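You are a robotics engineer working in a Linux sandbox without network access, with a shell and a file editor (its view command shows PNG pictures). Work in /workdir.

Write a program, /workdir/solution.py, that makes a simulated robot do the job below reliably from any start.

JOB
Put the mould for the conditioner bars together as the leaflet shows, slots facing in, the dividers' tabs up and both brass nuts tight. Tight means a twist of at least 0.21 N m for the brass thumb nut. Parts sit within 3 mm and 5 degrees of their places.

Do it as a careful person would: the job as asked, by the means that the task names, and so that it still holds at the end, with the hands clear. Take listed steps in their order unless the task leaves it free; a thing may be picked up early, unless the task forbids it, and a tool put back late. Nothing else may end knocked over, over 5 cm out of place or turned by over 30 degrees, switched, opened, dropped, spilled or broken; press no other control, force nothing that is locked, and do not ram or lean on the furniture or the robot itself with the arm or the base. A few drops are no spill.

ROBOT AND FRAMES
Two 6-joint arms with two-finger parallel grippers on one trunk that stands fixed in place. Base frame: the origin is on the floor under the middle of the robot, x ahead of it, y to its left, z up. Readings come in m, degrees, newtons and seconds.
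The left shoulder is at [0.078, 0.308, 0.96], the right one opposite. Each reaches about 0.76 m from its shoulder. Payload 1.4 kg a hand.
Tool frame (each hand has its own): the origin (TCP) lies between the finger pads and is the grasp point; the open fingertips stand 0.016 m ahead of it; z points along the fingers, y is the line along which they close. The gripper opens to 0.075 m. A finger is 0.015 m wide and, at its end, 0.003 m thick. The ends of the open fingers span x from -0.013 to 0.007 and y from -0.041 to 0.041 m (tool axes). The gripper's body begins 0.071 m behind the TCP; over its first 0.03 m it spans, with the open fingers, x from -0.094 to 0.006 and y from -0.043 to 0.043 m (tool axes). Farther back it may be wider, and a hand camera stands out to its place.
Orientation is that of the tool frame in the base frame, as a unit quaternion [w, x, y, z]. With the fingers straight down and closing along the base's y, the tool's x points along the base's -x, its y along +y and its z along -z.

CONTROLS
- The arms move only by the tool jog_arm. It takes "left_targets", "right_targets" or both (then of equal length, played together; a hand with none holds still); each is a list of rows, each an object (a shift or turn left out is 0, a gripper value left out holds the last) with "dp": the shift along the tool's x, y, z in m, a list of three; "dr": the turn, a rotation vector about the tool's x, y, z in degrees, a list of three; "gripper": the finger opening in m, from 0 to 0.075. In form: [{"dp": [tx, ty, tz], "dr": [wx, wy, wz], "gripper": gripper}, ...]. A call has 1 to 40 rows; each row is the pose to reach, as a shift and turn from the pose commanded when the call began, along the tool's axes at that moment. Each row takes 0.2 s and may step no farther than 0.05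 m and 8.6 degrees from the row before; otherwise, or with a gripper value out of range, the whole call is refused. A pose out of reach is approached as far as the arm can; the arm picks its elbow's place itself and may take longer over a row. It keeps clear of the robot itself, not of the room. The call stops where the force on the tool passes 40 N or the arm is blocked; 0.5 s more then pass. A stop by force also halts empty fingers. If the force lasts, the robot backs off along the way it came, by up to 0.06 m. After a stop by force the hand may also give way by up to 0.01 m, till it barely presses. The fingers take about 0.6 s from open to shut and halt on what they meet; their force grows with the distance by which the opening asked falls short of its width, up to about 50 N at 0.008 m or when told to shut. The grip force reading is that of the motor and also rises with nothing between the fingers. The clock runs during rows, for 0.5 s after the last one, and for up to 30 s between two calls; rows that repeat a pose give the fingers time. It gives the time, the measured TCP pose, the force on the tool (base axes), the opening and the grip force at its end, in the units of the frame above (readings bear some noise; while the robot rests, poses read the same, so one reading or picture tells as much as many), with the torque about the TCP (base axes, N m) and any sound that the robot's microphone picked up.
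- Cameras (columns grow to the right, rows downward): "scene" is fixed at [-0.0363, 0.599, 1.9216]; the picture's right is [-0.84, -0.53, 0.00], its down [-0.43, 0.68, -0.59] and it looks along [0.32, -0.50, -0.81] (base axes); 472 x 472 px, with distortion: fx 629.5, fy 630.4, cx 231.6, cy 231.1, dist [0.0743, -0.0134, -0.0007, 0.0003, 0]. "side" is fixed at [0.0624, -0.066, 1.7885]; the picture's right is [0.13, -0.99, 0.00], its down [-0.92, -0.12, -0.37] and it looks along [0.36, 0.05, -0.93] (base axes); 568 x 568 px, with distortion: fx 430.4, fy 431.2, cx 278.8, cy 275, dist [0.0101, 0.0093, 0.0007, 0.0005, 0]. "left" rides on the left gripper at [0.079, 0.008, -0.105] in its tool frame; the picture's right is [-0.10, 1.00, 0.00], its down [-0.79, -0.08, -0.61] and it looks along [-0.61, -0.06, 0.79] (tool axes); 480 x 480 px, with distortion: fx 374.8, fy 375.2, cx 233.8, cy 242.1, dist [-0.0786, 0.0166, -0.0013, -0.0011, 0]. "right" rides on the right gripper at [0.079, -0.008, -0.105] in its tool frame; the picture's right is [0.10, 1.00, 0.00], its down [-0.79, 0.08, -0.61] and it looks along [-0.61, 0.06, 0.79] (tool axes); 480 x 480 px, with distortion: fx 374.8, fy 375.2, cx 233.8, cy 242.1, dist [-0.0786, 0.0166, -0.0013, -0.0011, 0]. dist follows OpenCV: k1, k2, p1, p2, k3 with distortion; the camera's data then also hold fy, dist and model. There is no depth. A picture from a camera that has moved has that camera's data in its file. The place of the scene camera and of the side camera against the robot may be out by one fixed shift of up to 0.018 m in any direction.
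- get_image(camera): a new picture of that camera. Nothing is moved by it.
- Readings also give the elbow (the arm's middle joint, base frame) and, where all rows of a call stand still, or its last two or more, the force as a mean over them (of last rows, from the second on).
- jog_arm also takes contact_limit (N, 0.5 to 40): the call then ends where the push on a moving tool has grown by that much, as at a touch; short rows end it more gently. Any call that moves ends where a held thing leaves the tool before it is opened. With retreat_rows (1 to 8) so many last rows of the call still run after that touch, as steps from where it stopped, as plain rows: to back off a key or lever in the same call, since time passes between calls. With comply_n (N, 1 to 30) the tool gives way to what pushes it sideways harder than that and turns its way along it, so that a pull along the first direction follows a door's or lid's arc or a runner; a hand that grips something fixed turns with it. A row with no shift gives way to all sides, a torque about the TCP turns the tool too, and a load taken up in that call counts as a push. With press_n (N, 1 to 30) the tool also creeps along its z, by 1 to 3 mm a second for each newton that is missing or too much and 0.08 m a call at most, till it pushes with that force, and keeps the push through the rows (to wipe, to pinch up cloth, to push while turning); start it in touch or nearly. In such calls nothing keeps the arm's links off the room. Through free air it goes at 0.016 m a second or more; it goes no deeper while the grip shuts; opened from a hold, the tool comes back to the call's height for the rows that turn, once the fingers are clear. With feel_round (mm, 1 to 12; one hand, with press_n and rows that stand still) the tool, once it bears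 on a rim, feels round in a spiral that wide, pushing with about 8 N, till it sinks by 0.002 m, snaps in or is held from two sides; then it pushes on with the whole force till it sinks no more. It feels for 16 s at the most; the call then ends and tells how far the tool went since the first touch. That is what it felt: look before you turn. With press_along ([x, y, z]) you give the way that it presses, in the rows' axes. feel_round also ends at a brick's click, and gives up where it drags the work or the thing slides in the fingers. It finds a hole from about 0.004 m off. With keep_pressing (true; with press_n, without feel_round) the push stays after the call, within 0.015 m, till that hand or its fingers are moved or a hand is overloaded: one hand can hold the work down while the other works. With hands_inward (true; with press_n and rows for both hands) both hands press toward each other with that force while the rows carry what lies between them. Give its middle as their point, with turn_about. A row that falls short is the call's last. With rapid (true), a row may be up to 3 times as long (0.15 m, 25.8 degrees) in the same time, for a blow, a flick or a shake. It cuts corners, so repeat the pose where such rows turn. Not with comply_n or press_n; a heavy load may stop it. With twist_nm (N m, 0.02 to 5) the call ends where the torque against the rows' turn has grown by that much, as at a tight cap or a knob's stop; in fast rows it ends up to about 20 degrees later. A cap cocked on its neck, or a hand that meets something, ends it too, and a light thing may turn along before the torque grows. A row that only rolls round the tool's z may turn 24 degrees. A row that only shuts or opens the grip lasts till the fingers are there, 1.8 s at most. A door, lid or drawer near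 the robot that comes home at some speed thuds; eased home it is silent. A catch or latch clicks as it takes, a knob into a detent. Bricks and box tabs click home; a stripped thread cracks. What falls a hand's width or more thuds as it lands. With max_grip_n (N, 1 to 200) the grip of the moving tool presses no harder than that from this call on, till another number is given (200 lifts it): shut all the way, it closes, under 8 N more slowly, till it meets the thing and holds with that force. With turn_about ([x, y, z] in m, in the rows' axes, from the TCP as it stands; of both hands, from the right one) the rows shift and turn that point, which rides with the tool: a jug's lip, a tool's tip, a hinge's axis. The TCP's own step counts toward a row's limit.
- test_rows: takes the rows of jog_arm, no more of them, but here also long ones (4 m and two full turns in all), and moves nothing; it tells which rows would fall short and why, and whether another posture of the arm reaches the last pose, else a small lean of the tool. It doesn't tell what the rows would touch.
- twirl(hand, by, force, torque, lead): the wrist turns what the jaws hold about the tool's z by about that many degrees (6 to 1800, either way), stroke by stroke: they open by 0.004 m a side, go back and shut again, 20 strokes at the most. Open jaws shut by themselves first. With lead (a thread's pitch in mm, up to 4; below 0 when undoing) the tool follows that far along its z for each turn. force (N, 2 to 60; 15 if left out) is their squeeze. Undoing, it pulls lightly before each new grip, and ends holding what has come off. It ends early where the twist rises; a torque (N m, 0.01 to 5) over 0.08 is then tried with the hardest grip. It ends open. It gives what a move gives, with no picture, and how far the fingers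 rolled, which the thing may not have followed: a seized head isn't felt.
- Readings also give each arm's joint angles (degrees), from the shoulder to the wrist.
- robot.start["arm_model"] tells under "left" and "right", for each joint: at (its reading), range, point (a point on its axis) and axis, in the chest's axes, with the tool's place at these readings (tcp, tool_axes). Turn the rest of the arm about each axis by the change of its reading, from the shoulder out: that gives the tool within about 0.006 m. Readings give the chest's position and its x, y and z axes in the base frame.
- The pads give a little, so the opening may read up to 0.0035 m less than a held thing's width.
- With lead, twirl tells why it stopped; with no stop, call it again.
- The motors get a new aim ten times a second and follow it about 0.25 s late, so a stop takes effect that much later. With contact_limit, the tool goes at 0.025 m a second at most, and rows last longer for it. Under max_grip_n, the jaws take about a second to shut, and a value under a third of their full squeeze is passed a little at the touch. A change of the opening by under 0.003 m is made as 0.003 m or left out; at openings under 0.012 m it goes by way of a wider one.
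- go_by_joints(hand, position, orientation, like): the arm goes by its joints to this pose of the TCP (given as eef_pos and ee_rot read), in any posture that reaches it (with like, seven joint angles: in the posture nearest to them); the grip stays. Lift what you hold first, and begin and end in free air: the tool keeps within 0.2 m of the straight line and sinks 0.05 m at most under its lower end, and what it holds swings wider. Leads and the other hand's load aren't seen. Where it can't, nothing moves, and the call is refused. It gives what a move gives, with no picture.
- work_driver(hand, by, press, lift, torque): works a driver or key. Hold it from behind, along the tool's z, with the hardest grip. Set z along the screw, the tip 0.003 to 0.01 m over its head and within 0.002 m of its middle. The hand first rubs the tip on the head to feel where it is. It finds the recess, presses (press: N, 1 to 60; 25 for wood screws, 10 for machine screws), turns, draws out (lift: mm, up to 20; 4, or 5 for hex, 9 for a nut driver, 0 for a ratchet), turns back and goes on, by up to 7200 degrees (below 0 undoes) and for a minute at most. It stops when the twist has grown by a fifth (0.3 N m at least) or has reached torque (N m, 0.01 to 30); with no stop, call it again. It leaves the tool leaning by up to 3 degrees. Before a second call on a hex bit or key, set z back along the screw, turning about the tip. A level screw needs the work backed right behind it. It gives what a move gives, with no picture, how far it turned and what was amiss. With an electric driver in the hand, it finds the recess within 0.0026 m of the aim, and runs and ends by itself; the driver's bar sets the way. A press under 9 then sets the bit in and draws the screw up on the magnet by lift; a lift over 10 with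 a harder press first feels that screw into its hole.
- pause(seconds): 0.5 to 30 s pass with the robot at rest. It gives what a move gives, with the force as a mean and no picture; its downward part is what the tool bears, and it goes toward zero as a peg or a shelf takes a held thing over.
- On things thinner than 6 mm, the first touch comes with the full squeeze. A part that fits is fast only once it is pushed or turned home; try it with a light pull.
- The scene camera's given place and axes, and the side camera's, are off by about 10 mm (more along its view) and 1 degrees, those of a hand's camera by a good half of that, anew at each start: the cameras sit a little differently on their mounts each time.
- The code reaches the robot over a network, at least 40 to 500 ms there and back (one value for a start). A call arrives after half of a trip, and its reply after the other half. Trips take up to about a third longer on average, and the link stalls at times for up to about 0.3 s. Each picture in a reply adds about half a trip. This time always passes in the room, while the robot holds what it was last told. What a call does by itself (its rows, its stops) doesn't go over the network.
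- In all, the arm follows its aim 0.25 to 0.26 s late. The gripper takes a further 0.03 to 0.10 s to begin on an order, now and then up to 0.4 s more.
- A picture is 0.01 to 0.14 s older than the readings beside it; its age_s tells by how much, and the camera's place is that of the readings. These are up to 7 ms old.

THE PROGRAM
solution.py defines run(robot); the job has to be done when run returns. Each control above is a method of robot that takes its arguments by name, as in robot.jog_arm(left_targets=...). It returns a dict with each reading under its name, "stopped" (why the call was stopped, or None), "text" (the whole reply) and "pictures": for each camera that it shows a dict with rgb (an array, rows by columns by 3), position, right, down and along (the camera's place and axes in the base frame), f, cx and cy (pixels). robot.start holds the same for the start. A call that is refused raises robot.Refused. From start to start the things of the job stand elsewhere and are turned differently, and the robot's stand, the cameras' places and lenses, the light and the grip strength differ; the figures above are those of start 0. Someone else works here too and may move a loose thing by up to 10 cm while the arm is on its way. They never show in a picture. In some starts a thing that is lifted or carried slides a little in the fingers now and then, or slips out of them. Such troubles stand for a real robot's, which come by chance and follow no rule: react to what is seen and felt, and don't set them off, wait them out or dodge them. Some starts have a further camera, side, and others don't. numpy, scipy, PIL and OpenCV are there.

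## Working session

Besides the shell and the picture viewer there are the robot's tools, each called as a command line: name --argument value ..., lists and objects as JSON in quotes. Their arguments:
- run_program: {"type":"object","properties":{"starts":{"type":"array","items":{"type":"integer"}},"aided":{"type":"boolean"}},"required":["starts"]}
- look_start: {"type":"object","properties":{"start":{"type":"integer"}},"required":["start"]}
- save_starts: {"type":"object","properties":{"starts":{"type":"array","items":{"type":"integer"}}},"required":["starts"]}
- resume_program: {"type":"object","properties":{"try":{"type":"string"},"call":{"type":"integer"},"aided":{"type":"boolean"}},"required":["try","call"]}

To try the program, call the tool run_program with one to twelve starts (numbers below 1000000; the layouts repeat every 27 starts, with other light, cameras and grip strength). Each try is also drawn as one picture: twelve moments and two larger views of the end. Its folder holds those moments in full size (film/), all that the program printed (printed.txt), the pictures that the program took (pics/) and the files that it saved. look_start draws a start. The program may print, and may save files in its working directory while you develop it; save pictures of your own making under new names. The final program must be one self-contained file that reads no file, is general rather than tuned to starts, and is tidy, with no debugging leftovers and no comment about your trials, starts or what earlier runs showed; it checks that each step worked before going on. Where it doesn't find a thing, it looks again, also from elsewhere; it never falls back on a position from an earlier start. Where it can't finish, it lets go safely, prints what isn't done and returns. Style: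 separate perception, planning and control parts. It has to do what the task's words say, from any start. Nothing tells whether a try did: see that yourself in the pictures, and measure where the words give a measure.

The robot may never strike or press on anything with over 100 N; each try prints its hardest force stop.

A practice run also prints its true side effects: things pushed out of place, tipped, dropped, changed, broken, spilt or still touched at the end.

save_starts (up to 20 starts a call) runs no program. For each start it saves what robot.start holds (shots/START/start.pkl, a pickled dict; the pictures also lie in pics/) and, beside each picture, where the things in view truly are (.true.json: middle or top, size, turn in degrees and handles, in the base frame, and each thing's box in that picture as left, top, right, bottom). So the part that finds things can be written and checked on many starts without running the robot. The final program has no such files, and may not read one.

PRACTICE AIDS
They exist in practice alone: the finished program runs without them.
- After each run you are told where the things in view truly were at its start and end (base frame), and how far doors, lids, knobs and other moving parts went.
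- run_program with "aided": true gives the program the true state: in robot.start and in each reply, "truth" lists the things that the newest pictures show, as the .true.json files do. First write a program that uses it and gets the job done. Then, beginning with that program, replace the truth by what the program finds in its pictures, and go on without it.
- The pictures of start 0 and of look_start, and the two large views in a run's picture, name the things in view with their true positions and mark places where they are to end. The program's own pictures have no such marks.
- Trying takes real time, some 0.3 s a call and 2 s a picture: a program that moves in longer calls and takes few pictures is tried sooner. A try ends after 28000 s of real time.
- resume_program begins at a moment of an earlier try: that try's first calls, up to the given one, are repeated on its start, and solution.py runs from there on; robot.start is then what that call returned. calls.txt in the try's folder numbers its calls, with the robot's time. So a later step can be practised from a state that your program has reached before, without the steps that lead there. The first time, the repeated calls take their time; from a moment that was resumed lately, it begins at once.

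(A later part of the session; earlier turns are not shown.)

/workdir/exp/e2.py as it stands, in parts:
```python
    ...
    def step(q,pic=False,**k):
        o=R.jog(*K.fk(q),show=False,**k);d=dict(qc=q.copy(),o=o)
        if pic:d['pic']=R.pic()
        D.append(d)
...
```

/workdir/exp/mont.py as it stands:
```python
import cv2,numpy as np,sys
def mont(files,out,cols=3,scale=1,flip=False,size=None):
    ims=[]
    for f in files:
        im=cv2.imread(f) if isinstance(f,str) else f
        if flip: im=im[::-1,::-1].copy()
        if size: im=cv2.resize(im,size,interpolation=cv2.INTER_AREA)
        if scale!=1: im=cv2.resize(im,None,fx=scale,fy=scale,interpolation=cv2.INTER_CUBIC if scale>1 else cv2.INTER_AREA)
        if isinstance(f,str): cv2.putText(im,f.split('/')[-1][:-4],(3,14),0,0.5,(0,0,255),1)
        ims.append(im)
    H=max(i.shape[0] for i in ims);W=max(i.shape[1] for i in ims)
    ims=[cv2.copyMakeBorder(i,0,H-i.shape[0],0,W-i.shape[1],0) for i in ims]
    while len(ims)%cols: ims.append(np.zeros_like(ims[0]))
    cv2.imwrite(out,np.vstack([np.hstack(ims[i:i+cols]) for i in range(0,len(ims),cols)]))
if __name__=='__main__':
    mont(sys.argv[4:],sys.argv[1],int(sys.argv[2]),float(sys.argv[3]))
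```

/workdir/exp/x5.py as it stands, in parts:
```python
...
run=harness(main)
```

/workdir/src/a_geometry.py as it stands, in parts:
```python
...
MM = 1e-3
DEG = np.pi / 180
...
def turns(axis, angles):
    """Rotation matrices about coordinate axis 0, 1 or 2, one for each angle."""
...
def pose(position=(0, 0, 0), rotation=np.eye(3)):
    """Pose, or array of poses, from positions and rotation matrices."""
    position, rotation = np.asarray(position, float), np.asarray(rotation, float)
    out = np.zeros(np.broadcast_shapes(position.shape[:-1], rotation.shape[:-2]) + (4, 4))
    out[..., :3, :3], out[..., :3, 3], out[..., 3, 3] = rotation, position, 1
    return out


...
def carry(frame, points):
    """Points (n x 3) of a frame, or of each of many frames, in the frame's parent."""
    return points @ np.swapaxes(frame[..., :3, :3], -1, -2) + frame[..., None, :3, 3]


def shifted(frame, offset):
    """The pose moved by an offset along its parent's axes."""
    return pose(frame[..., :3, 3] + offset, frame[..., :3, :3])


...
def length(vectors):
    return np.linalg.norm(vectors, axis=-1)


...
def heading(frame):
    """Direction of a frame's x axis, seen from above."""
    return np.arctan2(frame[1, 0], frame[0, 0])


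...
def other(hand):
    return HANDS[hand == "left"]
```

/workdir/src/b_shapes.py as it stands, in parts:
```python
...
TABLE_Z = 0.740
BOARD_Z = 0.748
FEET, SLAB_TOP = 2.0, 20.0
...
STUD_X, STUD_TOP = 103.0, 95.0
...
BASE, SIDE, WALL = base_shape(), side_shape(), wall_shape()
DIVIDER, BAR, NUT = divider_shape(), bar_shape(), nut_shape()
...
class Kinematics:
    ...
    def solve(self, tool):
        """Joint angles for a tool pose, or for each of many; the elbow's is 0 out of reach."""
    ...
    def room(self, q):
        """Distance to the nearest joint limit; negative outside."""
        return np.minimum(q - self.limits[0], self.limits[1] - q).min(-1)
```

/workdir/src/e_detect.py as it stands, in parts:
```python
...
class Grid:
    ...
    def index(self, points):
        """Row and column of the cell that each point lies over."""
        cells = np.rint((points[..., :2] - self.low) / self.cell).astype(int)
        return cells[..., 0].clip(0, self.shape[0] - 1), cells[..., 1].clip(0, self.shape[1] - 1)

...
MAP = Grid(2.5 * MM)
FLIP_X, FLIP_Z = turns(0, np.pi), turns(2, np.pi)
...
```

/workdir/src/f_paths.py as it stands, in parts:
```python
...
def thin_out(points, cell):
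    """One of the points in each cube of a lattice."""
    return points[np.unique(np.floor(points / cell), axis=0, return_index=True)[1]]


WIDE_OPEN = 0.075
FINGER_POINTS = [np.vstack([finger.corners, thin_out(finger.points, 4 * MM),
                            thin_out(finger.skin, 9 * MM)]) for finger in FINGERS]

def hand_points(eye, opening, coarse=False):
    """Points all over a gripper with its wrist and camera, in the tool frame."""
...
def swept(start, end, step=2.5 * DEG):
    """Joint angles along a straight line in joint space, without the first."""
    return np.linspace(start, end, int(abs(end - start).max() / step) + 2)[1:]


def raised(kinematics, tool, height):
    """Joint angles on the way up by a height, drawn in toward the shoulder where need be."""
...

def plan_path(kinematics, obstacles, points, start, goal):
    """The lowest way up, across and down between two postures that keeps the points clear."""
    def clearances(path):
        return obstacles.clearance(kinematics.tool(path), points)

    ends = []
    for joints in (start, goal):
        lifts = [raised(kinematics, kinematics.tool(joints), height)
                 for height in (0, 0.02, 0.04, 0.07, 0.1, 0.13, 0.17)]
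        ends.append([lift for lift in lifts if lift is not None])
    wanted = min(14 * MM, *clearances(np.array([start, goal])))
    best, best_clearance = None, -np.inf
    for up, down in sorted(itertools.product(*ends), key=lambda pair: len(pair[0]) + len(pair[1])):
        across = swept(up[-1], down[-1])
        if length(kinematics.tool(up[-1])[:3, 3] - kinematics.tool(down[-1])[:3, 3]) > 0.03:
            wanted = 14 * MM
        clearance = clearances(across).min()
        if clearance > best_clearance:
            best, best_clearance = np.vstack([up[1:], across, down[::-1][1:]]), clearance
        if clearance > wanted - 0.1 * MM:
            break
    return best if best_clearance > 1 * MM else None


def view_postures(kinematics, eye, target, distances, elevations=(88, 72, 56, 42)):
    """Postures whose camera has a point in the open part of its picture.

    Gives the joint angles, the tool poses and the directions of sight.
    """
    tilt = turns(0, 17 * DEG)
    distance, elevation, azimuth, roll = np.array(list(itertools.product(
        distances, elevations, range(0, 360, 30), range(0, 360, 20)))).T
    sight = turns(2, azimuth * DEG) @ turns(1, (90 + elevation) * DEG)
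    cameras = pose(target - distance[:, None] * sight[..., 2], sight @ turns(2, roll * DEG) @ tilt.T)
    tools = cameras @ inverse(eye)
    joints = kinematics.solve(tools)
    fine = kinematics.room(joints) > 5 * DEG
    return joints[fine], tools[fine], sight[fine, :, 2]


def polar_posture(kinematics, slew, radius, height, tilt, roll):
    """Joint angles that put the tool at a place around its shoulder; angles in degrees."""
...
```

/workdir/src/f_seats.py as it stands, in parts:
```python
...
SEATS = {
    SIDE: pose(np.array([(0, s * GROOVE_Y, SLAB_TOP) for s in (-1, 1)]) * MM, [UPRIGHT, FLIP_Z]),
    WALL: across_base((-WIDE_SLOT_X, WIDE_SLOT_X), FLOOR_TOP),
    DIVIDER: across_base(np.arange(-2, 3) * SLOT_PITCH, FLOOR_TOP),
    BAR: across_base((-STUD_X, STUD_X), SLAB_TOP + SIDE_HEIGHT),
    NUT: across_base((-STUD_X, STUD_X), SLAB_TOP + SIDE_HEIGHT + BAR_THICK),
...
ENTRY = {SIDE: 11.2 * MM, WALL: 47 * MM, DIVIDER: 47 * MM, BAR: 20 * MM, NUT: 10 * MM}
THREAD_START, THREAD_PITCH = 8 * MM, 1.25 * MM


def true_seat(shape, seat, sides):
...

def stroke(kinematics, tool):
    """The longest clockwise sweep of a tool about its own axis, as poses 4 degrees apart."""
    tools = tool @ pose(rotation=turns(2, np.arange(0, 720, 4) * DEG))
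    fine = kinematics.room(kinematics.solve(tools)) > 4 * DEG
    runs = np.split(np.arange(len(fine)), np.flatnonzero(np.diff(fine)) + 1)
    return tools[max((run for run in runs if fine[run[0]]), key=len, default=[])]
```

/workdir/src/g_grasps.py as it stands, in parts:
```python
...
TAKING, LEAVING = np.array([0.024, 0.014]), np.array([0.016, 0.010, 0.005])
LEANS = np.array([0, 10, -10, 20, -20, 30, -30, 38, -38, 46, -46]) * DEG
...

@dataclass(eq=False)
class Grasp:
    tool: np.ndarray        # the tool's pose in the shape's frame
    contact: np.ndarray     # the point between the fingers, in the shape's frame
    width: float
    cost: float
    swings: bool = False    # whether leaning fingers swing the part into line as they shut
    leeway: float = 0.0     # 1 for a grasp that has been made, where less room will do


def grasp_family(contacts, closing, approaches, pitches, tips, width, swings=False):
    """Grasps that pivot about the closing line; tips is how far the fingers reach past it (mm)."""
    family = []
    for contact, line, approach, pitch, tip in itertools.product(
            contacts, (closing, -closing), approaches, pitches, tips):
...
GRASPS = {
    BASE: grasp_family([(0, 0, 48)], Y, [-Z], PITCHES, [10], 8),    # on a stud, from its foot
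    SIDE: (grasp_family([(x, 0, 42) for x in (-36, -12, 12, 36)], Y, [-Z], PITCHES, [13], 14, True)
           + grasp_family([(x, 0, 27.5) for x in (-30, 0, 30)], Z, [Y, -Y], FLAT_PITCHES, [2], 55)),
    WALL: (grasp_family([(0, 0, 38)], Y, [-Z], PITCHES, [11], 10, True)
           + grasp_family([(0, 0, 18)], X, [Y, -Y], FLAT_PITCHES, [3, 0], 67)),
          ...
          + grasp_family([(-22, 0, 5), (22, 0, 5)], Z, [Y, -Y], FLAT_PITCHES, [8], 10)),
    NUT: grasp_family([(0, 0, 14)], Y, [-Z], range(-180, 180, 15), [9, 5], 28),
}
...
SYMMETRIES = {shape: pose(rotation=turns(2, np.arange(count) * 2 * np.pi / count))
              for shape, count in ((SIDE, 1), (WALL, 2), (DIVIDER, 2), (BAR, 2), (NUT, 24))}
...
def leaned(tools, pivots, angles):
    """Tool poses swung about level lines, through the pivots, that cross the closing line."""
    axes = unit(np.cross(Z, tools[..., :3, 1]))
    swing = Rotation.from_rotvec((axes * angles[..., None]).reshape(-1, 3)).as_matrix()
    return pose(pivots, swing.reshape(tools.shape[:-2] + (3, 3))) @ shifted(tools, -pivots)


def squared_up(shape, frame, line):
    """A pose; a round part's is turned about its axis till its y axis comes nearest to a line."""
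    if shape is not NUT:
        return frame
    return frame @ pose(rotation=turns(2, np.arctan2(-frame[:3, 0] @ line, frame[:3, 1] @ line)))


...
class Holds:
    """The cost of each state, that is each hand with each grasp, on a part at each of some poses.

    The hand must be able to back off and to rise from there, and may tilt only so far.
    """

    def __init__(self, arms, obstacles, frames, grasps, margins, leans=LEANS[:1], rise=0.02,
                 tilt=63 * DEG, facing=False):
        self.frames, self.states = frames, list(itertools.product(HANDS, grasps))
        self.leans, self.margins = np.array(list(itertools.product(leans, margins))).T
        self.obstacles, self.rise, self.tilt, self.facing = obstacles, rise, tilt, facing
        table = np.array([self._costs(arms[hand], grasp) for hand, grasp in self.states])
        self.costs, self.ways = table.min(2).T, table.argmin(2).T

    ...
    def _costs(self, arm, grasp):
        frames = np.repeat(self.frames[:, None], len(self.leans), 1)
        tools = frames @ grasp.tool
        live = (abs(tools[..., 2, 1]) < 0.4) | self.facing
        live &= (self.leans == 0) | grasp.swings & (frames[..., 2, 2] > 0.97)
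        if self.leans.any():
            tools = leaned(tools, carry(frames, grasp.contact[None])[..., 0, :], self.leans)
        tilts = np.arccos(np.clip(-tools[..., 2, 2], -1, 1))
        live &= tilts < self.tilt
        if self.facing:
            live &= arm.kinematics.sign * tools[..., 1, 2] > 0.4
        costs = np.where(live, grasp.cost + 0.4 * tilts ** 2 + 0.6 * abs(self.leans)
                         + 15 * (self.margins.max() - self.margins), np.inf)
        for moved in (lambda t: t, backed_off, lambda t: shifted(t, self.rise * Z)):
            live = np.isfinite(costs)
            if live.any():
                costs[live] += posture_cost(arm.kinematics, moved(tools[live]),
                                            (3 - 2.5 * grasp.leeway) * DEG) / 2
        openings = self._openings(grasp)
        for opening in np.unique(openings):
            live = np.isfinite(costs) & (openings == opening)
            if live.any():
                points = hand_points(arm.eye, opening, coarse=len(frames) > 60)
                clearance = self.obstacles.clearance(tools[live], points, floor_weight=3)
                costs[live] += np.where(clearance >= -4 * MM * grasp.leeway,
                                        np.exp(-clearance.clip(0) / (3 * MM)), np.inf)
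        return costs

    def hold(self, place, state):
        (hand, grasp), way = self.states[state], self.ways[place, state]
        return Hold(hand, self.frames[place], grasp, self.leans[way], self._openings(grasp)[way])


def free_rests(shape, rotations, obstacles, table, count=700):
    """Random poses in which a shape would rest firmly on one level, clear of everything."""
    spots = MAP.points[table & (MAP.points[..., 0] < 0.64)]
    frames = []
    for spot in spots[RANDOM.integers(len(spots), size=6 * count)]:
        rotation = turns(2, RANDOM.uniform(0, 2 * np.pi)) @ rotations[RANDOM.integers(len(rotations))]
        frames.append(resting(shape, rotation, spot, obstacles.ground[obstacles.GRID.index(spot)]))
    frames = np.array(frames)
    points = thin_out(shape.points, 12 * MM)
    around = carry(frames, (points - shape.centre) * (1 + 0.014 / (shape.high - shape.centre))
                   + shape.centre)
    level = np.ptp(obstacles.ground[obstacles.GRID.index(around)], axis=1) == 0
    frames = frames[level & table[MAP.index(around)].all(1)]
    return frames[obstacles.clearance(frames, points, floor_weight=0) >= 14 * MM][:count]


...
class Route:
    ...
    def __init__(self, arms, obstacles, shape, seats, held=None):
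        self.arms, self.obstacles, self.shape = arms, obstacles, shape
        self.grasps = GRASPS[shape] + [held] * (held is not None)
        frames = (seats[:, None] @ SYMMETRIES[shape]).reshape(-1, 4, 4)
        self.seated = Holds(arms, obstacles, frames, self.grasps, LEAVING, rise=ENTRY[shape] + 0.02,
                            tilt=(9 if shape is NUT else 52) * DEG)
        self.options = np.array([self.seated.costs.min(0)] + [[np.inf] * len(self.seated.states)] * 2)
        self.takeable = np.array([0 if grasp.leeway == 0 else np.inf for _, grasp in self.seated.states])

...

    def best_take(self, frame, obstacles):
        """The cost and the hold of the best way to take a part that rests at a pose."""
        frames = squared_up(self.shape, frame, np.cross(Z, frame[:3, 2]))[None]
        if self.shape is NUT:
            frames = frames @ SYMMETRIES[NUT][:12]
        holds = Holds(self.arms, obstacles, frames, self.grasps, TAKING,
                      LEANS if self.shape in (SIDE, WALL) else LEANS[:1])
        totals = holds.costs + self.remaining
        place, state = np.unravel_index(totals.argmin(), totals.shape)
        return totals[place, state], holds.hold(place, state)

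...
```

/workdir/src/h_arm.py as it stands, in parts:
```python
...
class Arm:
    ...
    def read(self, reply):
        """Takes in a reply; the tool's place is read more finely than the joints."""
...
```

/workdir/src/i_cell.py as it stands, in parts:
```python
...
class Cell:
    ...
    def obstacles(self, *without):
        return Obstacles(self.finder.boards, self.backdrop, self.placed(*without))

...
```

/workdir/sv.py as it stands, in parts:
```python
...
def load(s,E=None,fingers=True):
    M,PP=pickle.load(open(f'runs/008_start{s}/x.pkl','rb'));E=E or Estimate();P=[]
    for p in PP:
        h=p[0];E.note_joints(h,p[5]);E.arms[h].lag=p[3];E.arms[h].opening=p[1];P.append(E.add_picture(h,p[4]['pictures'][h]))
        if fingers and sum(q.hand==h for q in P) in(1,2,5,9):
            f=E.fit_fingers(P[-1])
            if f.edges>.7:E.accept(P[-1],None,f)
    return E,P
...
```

```bash
cd /workdir; cat dev.py lib.py build.py t7.py; grep -E "SEATED|INSERTED" runs/009_start20/log.txt | head -30; grep TIGHT runs/018_start20/log.txt | tail -12; python3 -c "
import json,glob
for s in (0,3,14):
    for f in sorted(glob.glob(f'shots/{s}/pics/*.true.json')):
        d=json.load(open(f));print(f,[ (t['name'],t['centre'],t.get('yaw')) for t in d['things'] if t['name'] not in ('mould base','slotted side','end wall','pink divider','clamp bar','brass thumb nut')])
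d=json.load(open('shots/3/pics/000_scene.true.json'));print([t for t in d['things'] if 'nut' in t['name']])
"
```

```text
from lib import *
def draw(pic,placed,scale=2,others=None,col=(0,255,0),g=0.75):
    im=(255*(pic.rgb[...,::-1]/255)**g).astype('u1');im=cv2.resize(im,None,fx=scale,fy=scale,interpolation=cv2.INTER_CUBIC)
    for i,(s,f) in enumerate(placed):
        o=trace(pic,s,f,[p for j,p in enumerate(placed) if j!=i],most=500)
        for u,w in zip(o.pixels,o.inward):
            cv2.circle(im,tuple(np.rint(((u+.5)*scale-.5)*16).astype(int)),12,(0,255,0) if w else (255,255,0),-1,cv2.LINE_AA,4)
    return im
def show(E,pic,scale=2): return draw(pic,E.scenery(pic),scale)
NAMES={'mould base':BASE,'slotted side':SIDE,'end wall':WALL,'pink divider':DIVIDER,'clamp bar':BAR,'brass thumb nut':NUT}
def truth_pose(t):
    s=NAMES[t['name']];R=turns(2,(t['yaw']+(90 if s in(WALL,DIVIDER,BAR) else 0))*DEG)
    return s,pose(np.array(t['centre'])-R@s.centre,R)
def fs(f): return 'None' if f is None else 'n%3d e%.2f col%.2f con%.2f s%.1f'%(f.count,f.edges,f.colour,f.contrast,f.surprise)
def arm_str(E,h):
    a=E.arms[h];d=twist_between(nominal_eye(h),a.eye)
    return '%s off %s flex %s stand %s eye %s %s'%(h[0],E.values[a.offsets]/DEG,E.values[a.flex][1:]/DEG,E.values[a.stand]/MM,(d[:3]/MM).round(1),d[3:]/DEG)
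def classes(p):
    m=p.materials
    return sum(m[k][...,None]*np.array(v) for k,v in dict(pink=(200,100,255),green=(0,255,0),brass=(0,255,255),brown=(0,0,255),board=(0,70,100),dark=(255,0,0),granite=(255,255,255)).items()).clip(0,255).astype('u1')
import glob,pickle,sys,time,json
import os;os.environ["OMP_NUM_THREADS"]=os.environ["OPENBLAS_NUM_THREADS"]="1"
for _f in sorted(glob.glob('/workdir/src/*.py')): exec(compile(open(_f).read(),_f,'exec'))
sys.path.insert(0,'/workdir/exp')
from mont import mont
np.set_printoptions(precision=2,suppress=True,linewidth=170)
import glob,sys
def source(extra=None):
    parts=[open(f).read().strip('\n') for f in sorted(glob.glob('/workdir/src/*.py'))]
    if extra: parts+=[open(e).read().strip('\n') for e in extra]
    return '\n\n\n'.join(parts)+'\n'
if __name__=='__main__':
    open('/workdir/solution.py','w').write(source(sys.argv[1:]))
from dev import *
ims=[]
for s in range(27):
    S=pickle.load(open(f'shots/{s}/start.pkl','rb'));sh=S['pictures']['scene']
    p=Picture(sh,'x',0,0,0,0,(0,0));C=pose(sh['position'],np.column_stack([sh['right'],sh['down'],sh['along']]))
    k=330;xs=np.arange(.92,.24,-1/k);ys=np.arange(.5,-.7,-1/k);G=np.stack(np.meshgrid(xs,ys,[.745],indexing='ij'),-1)[:,:,0]
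    im=sample(p.rgb,p.project(carry(inverse(C),G)))[...,::-1];im=(255*(im/np.percentile(im,98)).clip(0,1)**.7).astype('u1').copy()
    px=lambda P:np.rint(np.c_[(.5-P[:,1])*k,(.92-P[:,0])*k]*16).astype(np.int32)
    for t in json.load(open(f'shots/{s}/pics/000_scene.true.json'))['things']:
        if t['name'] in NAMES:
            sp,F=truth_pose(t);cv2.polylines(im,[cv2.convexHull(px(carry(F,sp.corners)))],True,(0,0,255) if t['tilt']>20 else (255,0,0),1,cv2.LINE_AA,4)
    for y in(.3,-.3):cv2.circle(im,tuple(px(np.array([[.06,y]]))[0]),int(.5*k*16),(0,160,0),1,cv2.LINE_AA,4)
    cv2.putText(im,str(s),(3,20),0,.7,(0,0,255),2);ims.append(im)
mont(ims,'v/a.png',4)
[79] INSERTED [-1.  -0.6  2.1] [-0.7  0.7  0.1]
[82] SEATED [ 1.8 -0.2  1.8] [-0.6 -0.1  0. ]
[96] INSERTED [-0.2  0.8  4.1] [-0.1 -0.2  0.1]
[99] SEATED [1.4 0.  2.2] [0.1 0.  0.2]
[118] INSERTED [0.  0.2 2. ] [ 0. -0.  0.]
[121] SEATED [-0.6  2.3  3.6] [-0.4 -0.9  0.2]
[137] INSERTED [-0.6  0.7  2.9] [ 0.4  0.3 -0.2]
[140] SEATED [ 0.6 -0.1  4.7] [-0.8 -0.7  0. ]
[154] INSERTED [-0.1  0.5  1.8] [-0.2  0.1  0. ]
[157] SEATED [1.5 0.8 1.8] [-0.7 -1.2  1.6]
[170] INSERTED [-0.3 -0.6  2.1] [ 0.  -0.1 -0. ]
[173] SEATED [-0.8  1.3  2.4] [-0.4  0.2  0.1]
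[187] INSERTED [-0.5 -0.   2.6] [-0.1  0.3 -0.2]
[190] SEATED [-0.4  1.2  2.5] [-0.3  0.1 -0.1]
[205] INSERTED [-0.6 -0.5  3. ] [ 0.1 -0.1 -0.2]
[208] SEATED [-1.   1.8  1.9] [-0.4  0.3 -0.3]
[224] INSERTED [0.3 0.4 3.2] [ 0.2 -0.1 -0.1]
[227] SEATED [-0.4  1.8  2.6] [ 0.   0.2 -0.2]
[475] TIGHT 13 [0.07, 0.45, 0.27] [4.5, -2.0, 0.9] [ -0.14  -0.03  -0.07  -1.41   0.02 -10.2 ] -149.0 52.3
[477] TIGHT 14 [0.07, 0.54, 0.21] [3.4, -2.1, 0.0] [ -0.08  -0.08  -0.01  -1.52   0.1  -10.8 ] -150.0 52.1
[479] TIGHT 15 [0.06, 0.54, 0.23] [2.5, -0.4, 0.4] [ -0.07  -0.02  -0.07  -1.62   0.1  -11.8 ] -150.0 51.8
[481] TIGHT 16 [0.06, 0.52, 0.24] [1.3, -1.0, -0.7] [ -0.15   0.02  -0.09  -1.7    0.02 -12.8 ] -151.0 52.0
[483] TIGHT 17 [0.08, 0.57, 0.27] [2.5, -1.8, 0.0] [ -0.14   0.02  -0.11  -1.82   0.02 -13.7 ] -151.0 52.7
[485] TIGHT 18 [0.09, 0.62, 0.28] [2.7, -0.3, 0.7] [ -0.14   0.01  -0.09  -1.99   0.02 -14.6 ] -152.0 52.3
[487] TIGHT 19 [0.1, 0.65, 0.25] [5.0, -1.9, -0.3] [ -0.17  -0.01  -0.05  -2.2    0.   -15.4 ] -153.0 52.4
[489] TIGHT 20 [0.13, 0.71, 0.3] [3.9, -1.9, -0.4] [ -0.1   -0.01  -0.08  -2.23   0.11 -16.29] -153.0 52.5
[491] TIGHT 21 [0.14, 0.66, 0.29] [1.4, -1.8, 0.9] [ -0.15   0.02  -0.1   -2.31   0.02 -17.3 ] -154.0 52.7
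[493] TIGHT 22 [0.13, 0.71, 0.3] [3.2, -1.5, -0.2] [ -0.13   0.01  -0.11  -2.41   0.01 -18.1 ] -155.0 52.2
[495] TIGHT 23 [0.18, 0.7, 0.31] [4.1, -1.5, -0.6] [ -0.18   0.01  -0.1   -2.6   -0.01 -19.1 ] -156.0 52.6
[497] TIGHT 24 [0.21, 0.73, 0.27] [5.5, -3.0, -0.1] [ -0.16  -0.02  -0.09  -2.73  -0.01 -19.89] -157.0 53.0
shots/0/pics/000_left.true.json [('parts board', [0.495, -0.447, 0.751], -84.0), ('folded teal t-shirt', [0.554, 0.546, 0.769], -89.0)]
shots/0/pics/000_right.true.json [('parts board', [0.495, -0.447, 0.751], -84.0), ('folded teal t-shirt', [0.554, 0.546, 0.769], -89.0)]
shots/0/pics/000_scene.true.json [('parts board', [0.495, -0.447, 0.751], -84.0), ('folded teal t-shirt', [0.554, 0.546, 0.769], -89.0)]
shots/0/pics/000_side.true.json [('parts board', [0.495, -0.447, 0.751], -84.0), ('folded teal t-shirt', [0.554, 0.546, 0.769], -89.0)]
shots/3/pics/000_left.true.json [('folded teal t-shirt', [0.603, 0.546, 0.769], -89.0), ('folded grey t-shirt', [0.62, 0.551, 0.749], -91.0)]
shots/3/pics/000_right.true.json [('folded teal t-shirt', [0.603, 0.546, 0.769], -89.0), ('folded grey t-shirt', [0.62, 0.551, 0.749], -91.0)]
shots/3/pics/000_scene.true.json [('folded teal t-shirt', [0.603, 0.546, 0.769], -89.0), ('folded grey t-shirt', [0.62, 0.551, 0.749], -91.0)]
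shots/3/pics/000_side.true.json [('folded teal t-shirt', [0.603, 0.546, 0.769], -89.0), ('folded grey t-shirt', [0.62, 0.551, 0.749], -91.0)]
shots/14/pics/000_left.true.json [('folded teal t-shirt', [0.604, 0.496, 0.769], -89.0), ('folded grey t-shirt', [0.621, 0.501, 0.749], -91.0)]
shots/14/pics/000_right.true.json [('folded teal t-shirt', [0.604, 0.496, 0.769], -89.0), ('folded grey t-shirt', [0.621, 0.501, 0.749], -91.0)]
shots/14/pics/000_scene.true.json [('folded teal t-shirt', [0.604, 0.496, 0.769], -89.0), ('folded grey t-shirt', [0.621, 0.501, 0.749], -91.0)]
shots/14/pics/000_side.true.json [('folded teal t-shirt', [0.604, 0.496, 0.769], -89.0), ('folded grey t-shirt', [0.621, 0.501, 0.749], -91.0)]
[{'name': 'brass thumb nut', 'centre': [0.555, 0.257, 0.758], 'size': [0.028, 0.028, 0.02], 'yaw': -98.0, 'tilt': 0, 'foot_top_z': [0.748, 0.768], 'box': [149, 410, 165, 428]}, {'name': 'brass thumb nut', 'centre': [0.738, 0.219, 0.75], 'size': [0.028, 0.028, 0.02], 'yaw': 21.0, 'tilt': 180, 'foot_top_z': [0.74, 0.76], 'box': [66, 370, 82, 387]}]
```

```bash
cd /workdir; python3 - <<'E'
import re
p='src/f_seats.py';s=open(p).read()
i=s.index('def stroke(')
s=s[:i]+'''def stroke(kinematics, axis, tool=ON_NUT):
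    """The longest clockwise sweep of a tool, given in a frame, round that frame's z axis."""
    tools = axis @ pose(rotation=turns(2, -np.arange(0, 4 * np.pi, STROKE_STEP))) @ tool
    fine = kinematics.room(kinematics.solve(tools)) > 4 * DEG
    runs = np.split(np.arange(len(fine)), np.flatnonzero(np.diff(fine)) + 1)
    return tools[max((run for run in runs if fine[run[0]]), key=len, default=[])]
'''
s=s.replace('''THREAD_START, THREAD_PITCH = 8 * MM, 1.25 * MM
''','''THREAD_START, THREAD_PITCH = 8 * MM, 1.25 * MM
ON_NUT, STROKE_STEP = pose(21 * MM * Z, FLIP_X), 4 * DEG    # the tool on a nut that it turns
''')
open(p,'w').write(s)

p='src/g_grasps.py';s=open(p).read()
s=s.replace("range(-180, 180, 15), [9, 5], 28),","range(-180, 180, 15), [9, 5], 27.3),")
s=s.replace('''@dataclass
class Hold:
    """A hand on a part: the part's pose, the grasp, and how the hand leans as it takes it."""
    hand: str
    frame: np.ndarray
    grasp: Grasp
    lean: float
    opening: float

    @property
    def tool(self):
        return leaned(self.frame @ self.grasp.tool, carry(self.frame, self.grasp.contact[None])[0],
                      np.array(self.lean))
''','''def reaching(frames, grasp, leans):
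    """Where leaning hands reach round an upright part."""
    return leaned(frames @ grasp.tool, carry(frames, grasp.contact[None])[..., 0, :], leans)


def tipping(frames, grasp, leans):
    """Where those hands end if they tip the part into line, over the edge of its foot."""
    feet = carry(frames, grasp.contact[None] * (1, 1, 0))[..., 0, :]
    return shifted(leaned(frames @ grasp.tool, feet, leans),
                   grasp.width / 2 * abs(np.sin(leans))[..., None] * Z)


@dataclass
class Hold:
    """A hand on a part: the part's pose, the grasp, and how the hand leans as it takes it."""
    hand: str
    frame: np.ndarray
    grasp: Grasp
    lean: np.float64
    opening: float

    @property
    def tool(self):
        return reaching(self.frame, self.grasp, self.lean)
''')
s=s.replace('''    The hand must be able to back off and to rise from there, and may tilt only so far.
    """''','''    The hand must be able to back off and to rise from there, and may tilt only so far.
    Without obstacles, only its reach counts.
    """''')
s=s.replace('''            tools = leaned(tools, carry(frames, grasp.contact[None])[..., 0, :], self.leans)
''','''            tools = reaching(frames, grasp, self.leans)
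''')
s=s.replace('''            if live.any():
                points = hand_points(arm.eye, opening, coarse=len(frames) > 60)
                clearance = self.obstacles.clearance(tools[live], points, floor_weight=3)
''','''            if self.obstacles and live.any():
                points = hand_points(arm.eye, opening, coarse=len(frames) > 60)
                clearance = self.obstacles.clearance(tools[live], points, floor_weight=3)
                if self.leans.any():
                    clearance = np.minimum(clearance, 2 * MM + self.obstacles.clearance(
                        tipping(frames, grasp, self.leans)[live], points, floor_weight=3))
''')
s=s.replace('''        frames = (seats[:, None] @ SYMMETRIES[shape]).reshape(-1, 4, 4)
        self.seated = Holds(arms, obstacles, frames, self.grasps, LEAVING, rise=ENTRY[shape] + 0.02,
                            tilt=(9 if shape is NUT else 52) * DEG)
''','''        self.seated = seating_holds(arms, obstacles, shape, seats, self.grasps, LEAVING)
''')
s=s.replace('''        frames = squared_up(self.shape, frame, np.cross(Z, frame[:3, 2]))[None]
        if self.shape is NUT:
            frames = frames @ SYMMETRIES[NUT][:12]
        holds = Holds(self.arms, obstacles, frames, self.grasps, TAKING,
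                      LEANS if self.shape in (SIDE, WALL) else LEANS[:1])
        totals = holds.costs + self.remaining
''','''        holds = taking_holds(self.arms, obstacles, self.shape, frame, self.grasps)
        totals = holds.costs + self.remaining + [1.5 * failures[state] for state in holds.states]
''')
s=s.replace('''    def best_take(self, frame, obstacles):
        """The cost and the hold of the best way to take a part that rests at a pose."""''','''    def best_take(self, frame, obstacles, failures):
        """The cost and the hold of the best way to take a part that rests at a pose.

        failures counts how often each state has been tried in vain.
        """''')
s=s.replace('''def free_rests(''','''def taking_holds(arms, obstacles, shape, frame, grasps):
    """The holds on a part that rests at a pose; a round one may be taken from any side."""
    frames = squared_up(shape, frame, np.cross(Z, frame[:3, 2]))[None]
    if shape is NUT:
        frames = frames @ SYMMETRIES[NUT][:12]
    return Holds(arms, obstacles, frames, grasps, TAKING, LEANS if shape in (SIDE, WALL) else LEANS[:1])


def seating_holds(arms, obstacles, shape, seats, grasps, margins):
    """The holds on a part in each of some seats, each way round that it fits."""
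    frames = (seats[..., None, :, :] @ SYMMETRIES[shape]).reshape(-1, 4, 4)
    return Holds(arms, obstacles, frames, grasps, margins, rise=ENTRY[shape] + 0.02,
                 tilt=(9 if shape is NUT else 52) * DEG)


def free_rests(''')
open(p,'w').write(s)

p='src/f_paths.py';s=open(p).read()
i=s.index('def plan_path(');j=s.index('def view_postures(')
s=s[:i]+'''def plan_path(kinematics, obstacles, points, start, goal):
    """The lowest way up, across and down between two postures that keeps the points clear.

    A long way passes over the height of the loose parts, too, since they may have been moved.
    Gives the clearance on the way across, and the path.
    """
    tools = kinematics.tool(np.array([start, goal]))
    distance = length(tools[1, :2, 3] - tools[0, :2, 3])
    wanted = 14 * MM if distance > 0.03 else min(14 * MM, *obstacles.clearance(tools, points))
    ends = []
    for tool in tools:
        lifts = [raised(kinematics, tool, height) for height in (0, 0.02, 0.04, 0.07, 0.1, 0.13, 0.17)]
        ends.append([lift for lift in lifts if lift is not None])
    best, best_clearance = None, -np.inf
    for up, down in sorted(itertools.product(*ends), key=lambda pair: len(pair[0]) + len(pair[1])):
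        across = swept(up[-1], down[-1])
        tools = kinematics.tool(across)
        clearance = obstacles.clearance(tools, points).min()
        if distance > 0.1:
            clearance = min(clearance, max(carry(tools, points)[..., 2].min() - PARTS_TOP, 5 * MM))
        if clearance > best_clearance:
            best, best_clearance = np.vstack([up[1:], across, down[::-1][1:]]), clearance
        if clearance > wanted - 0.1 * MM:
            break
    return best_clearance, best


def plan_way(kinematics, obstacles, points, start, goal):
    """A clear path between two postures, if need be by way of a high one; None without one."""
    clearance, path = plan_path(kinematics, obstacles, points, start, goal)
    if clearance > 3 * MM:
        return path
    slew, roll = (start + goal)[[0, 5]] / 2 / DEG
    for radius, height, tilt in ((0.42, 0.98, 20), (0.34, 0.97, 0), (0.5, 1.02, 45)):
        via = polar_posture(kinematics, slew, radius, height, tilt, roll)
        legs = [plan_path(kinematics, obstacles, points, *ends) for ends in ((start, via), (via, goal))]
        if min(legs[0][0], legs[1][0]) > clearance:
            clearance, path = min(legs[0][0], legs[1][0]), np.vstack([legs[0][1], legs[1][1]])
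    return path if clearance > 0 else None


'''+s[j:]
s=s.replace('''WIDE_OPEN = 0.075
''','''WIDE_OPEN = 0.075
PARTS_TOP = BOARD_Z + DIVIDER.high[2]
''')
open(p,'w').write(s)
E
cat > src/g_site.py <<'E'
# ======================================================================================
# Planning: a place for the base
# ======================================================================================

PULL_COST = 1.0
GYRATION = 0.08     # the radius at which the base's friction on the table acts
# What it costs if a part can't go to its seat in the grasp that took it.
DETOURS = {SIDE: 2.5, WALL: 3.0, DIVIDER: 6.0, BAR: 1.5, NUT: 1.0}


def place_of(frame):
    """A pose on the table as x, y and yaw."""
    return np.r_[frame[:2, 3], heading(frame)]


def on_table(places):
    return pose(places * (1, 1, 0) + TABLE_Z * Z, turns(2, places[..., 2]))


def stud_offsets(places, studs):
    """From the middle of the base to a stud, +1 or -1."""
    return STUD_X * MM * np.stack([studs * np.cos(places[..., 2]), studs * np.sin(places[..., 2])], -1)


def pulled(places, studs, steps):
    """Where the base slides when a stud makes a short step."""
    offsets = stud_offsets(places, studs)
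    moment = offsets[..., 0] * steps[..., 1] - offsets[..., 1] * steps[..., 0]
    turned = places + moment[..., None] / (GYRATION ** 2 + (STUD_X * MM) ** 2) * Z
    turned[..., :2] += offsets + steps - stud_offsets(turned, studs)
    return turned


class Site:
    """Finds the pulls at the base's studs that bring all the work within the arms' reach.

    parts lists the loose parts, each as its shape, its pose and the obstacles around it.
    """

    RIM = thin_out(BASE.points[abs(BASE.points[:, 2] - FEET * MM) < 1e-4], 0.02)

    def __init__(self, arms, parts, obstacles, table):
        self.arms = arms
        self.shoulders = np.array([arm.kinematics.origin[:2] for arm in arms.values()])
        cells = obstacles.GRID.index(MAP.points)
        free = (cv2.dilate(table.astype(np.uint8), np.ones((15, 15), np.uint8))
                & (obstacles.ground[cells] == TABLE_Z) & (obstacles.things[cells] == 0))
        self.gaps = cv2.distanceTransform(free, cv2.DIST_L2, 5) * MAP.cell
        self.grasps = {shape: [grasp for grasp in GRASPS[shape] if grasp.tool[2, 2] < -0.75
                               and (shape is not NUT or grasp.tool[2, 2] < -0.99)] for shape in SEATS}
        self.takes = {shape: [] for shape in SEATS}
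        for shape, frame, around in parts:
            costs = taking_holds(arms, around, shape, frame, self.grasps[shape]).costs.min(0)
            if np.isfinite(costs).any():
                self.takes[shape].append(costs - costs.min())

    def gap(self, places):
        return self.gaps[MAP.index(carry(on_table(places), self.RIM))].min(-1)

    def radii(self, places, studs):
        """How far a stud is from each shoulder."""
        return length((places[:, :2] + stud_offsets(places, studs))[:, None] - self.shoulders)

    def rough_cost(self, places):
        return sum(np.interp(self.radii(places, stud).min(1), (0.2, 0.28, 0.42, 0.45, 0.48, 0.7),
                             (5, 0, 0, 0.5, 2, 24)) for stud in (-1, 1))

    def cost(self, places):
        """How hard the job is with the base at each of some places."""
        bases = on_table(places)[:, None]
        sweeps = np.array([[max(len(stroke(arm.kinematics, nut)) for arm in self.arms.values())
                            for nut in nuts] for nuts in bases @ SEATS[NUT]])
        total = self.rough_cost(places) + (2 * np.pi / ((sweeps + 4) * STROKE_STEP)).sum(1)
        for shape, seats in SEATS.items():
            costs = seating_holds(self.arms, None, shape, bases @ seats, self.grasps[shape], LEAVING[:1]).costs
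            costs = costs.reshape(len(places), len(seats), -1, costs.shape[1]).min(2)
            detour = costs.min(2).clip(max=20) + DETOURS[shape]
            total += np.mean([np.minimum((costs + take).min(2), detour) for take in self.takes[shape]]
                             or [detour], 0).sum(1)
        return total

    def successors(self, places):
        """All single pulls from some places: whence, the stud, the shift, and the place reached."""
        whence, studs, angles = np.array(list(itertools.product(
            range(len(places)), (-1, 1), range(0, 360, 20)))).T
        steps, places = 0.01 * turns(2, angles * DEG)[:, :2, 0], places[whence]
        hands = self.radii(places, studs) < 0.64
        least = np.minimum(self.gap(places), 12 * MM) - 1 * MM
        out = []
        for count in range(1, 15):
            places = pulled(places, studs, steps)
            hands &= (abs(self.radii(places, studs) - 0.46) < 0.18) & (self.gap(places) > least)[:, None]
            places, whence, studs, steps, least, hands = (
                column[hands.any(1)] for column in (places, whence, studs, steps, least, hands))
            if count > 1:
                out.append((whence, studs, count * steps, places))
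        return [np.concatenate(column) for column in zip(*out)]

    def pulls(self, base, depth=4, beam=600):
        """The first pulls, as stud and shift, of the plans that are better than staying; best first."""
        start = place_of(base)[None]
        whence, studs, shifts, places = self.successors(start)
        if not len(places):
            return []
        firsts, spent = np.arange(len(places)), PULL_COST + 4 * length(shifts)
        plans = [(places, firsts, spent)]
        for _ in range(depth - 1):
            kept = self.promising(places, spent, beam)
            whence, _, steps, places = self.successors(places[kept])
            firsts, spent = firsts[kept][whence], spent[kept][whence] + PULL_COST + 4 * length(steps)
            plans.append((places, firsts, spent))
        places, firsts, spent = (np.concatenate(column) for column in zip(*plans))
        spent = spent + 0.4 * abs(places[:, 2] - start[0, 2])
        kept = self.promising(places, spent, 300)
        gains = self.cost(start) - self.cost(places[kept]) - spent[kept]
        order = np.argsort(-gains)[:np.count_nonzero(gains > 0)]
        return [(studs[k], shifts[k]) for k in dict.fromkeys(firsts[kept][order])]

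    def promising(self, places, spent, count):
        """Picks places that are cheap to reach, look good and differ from each other."""
        order = np.argsort(spent + self.rough_cost(places))
        cells = np.floor(places[order] / (0.015, 0.015, 8 * DEG))
        return order[np.sort(np.unique(cells, axis=0, return_index=True)[1])[:count]]


def hold_for_pull(arms, obstacles, base, stud, shift):
    """The best hold on a stud from which the hand can make a shift; None if there is none."""
    frames = base @ pose(stud * STUD_X * MM * X, turns(2, np.arange(0, 180, 10) * DEG))
    before, after = (Holds(arms, around, shifted(frames, np.r_[offset, 0]), GRASPS[BASE], TAKING[:1])
                     for around, offset in ((obstacles, 0 * shift), (None, shift)))
    costs = before.costs + after.costs
    if np.isinf(costs.min()):
        return None
    return before.hold(*np.unravel_index(costs.argmin(), costs.shape))
E
cat sv.py | head -50
```

```text
from dev import *
SS=[3,5,8,10,12,13,14,17,18,20,25,26]
def truths(s):
    return [t for t in json.load(open(f'shots/{s}/pics/000_scene.true.json'))['things'] if t['name'] in NAMES]
def load(s,E=None,fingers=True):
    M,PP=pickle.load(open(f'runs/008_start{s}/x.pkl','rb'));E=E or Estimate();P=[]
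    for p in PP:
        h=p[0];E.note_joints(h,p[5]);E.arms[h].lag=p[3];E.arms[h].opening=p[1];P.append(E.add_picture(h,p[4]['pictures'][h]))
        if fingers and sum(q.hand==h for q in P) in(1,2,5,9):
            f=E.fit_fingers(P[-1])
            if f.edges>.7:E.accept(P[-1],None,f)
    return E,P
def report(E,T,full=False):
    used=set();bad=0;out=[]
    for b in E.bodies:
        F=E.where(b);c=carry(F,b.shape.centre[None])[0];ts=[t for t in T if NAMES[t['name']] is b.shape]
        if not ts: continue
        t=min(ts,key=lambda t:length(c-t['centre']));used.add(id(t));d=(c-t['centre'])/MM;tilt=np.arccos(F[2,2])/DEG
        dy=wrap(heading(F)-heading(truth_pose(t)[1]),np.pi)/DEG*(b.shape is not NUT);out.append(d)
        if full or b.shape is BASE or length(d-out[0])>7 or abs(tilt-t['tilt'])>8 or abs(dy)>4 or getattr(b,'merit',1)<.45: print('  %-9s m%.2f'%(b.shape.name,getattr(b,'merit',0)),d.round(1),'yaw %.1f'%dy,'tilt %.0f/%d'%(tilt,t['tilt']))
    m=[(t['name'],t['centre'],t['tilt']) for t in T if id(t) not in used]
    if m:print('  missing',m)
    return np.array(out)
```

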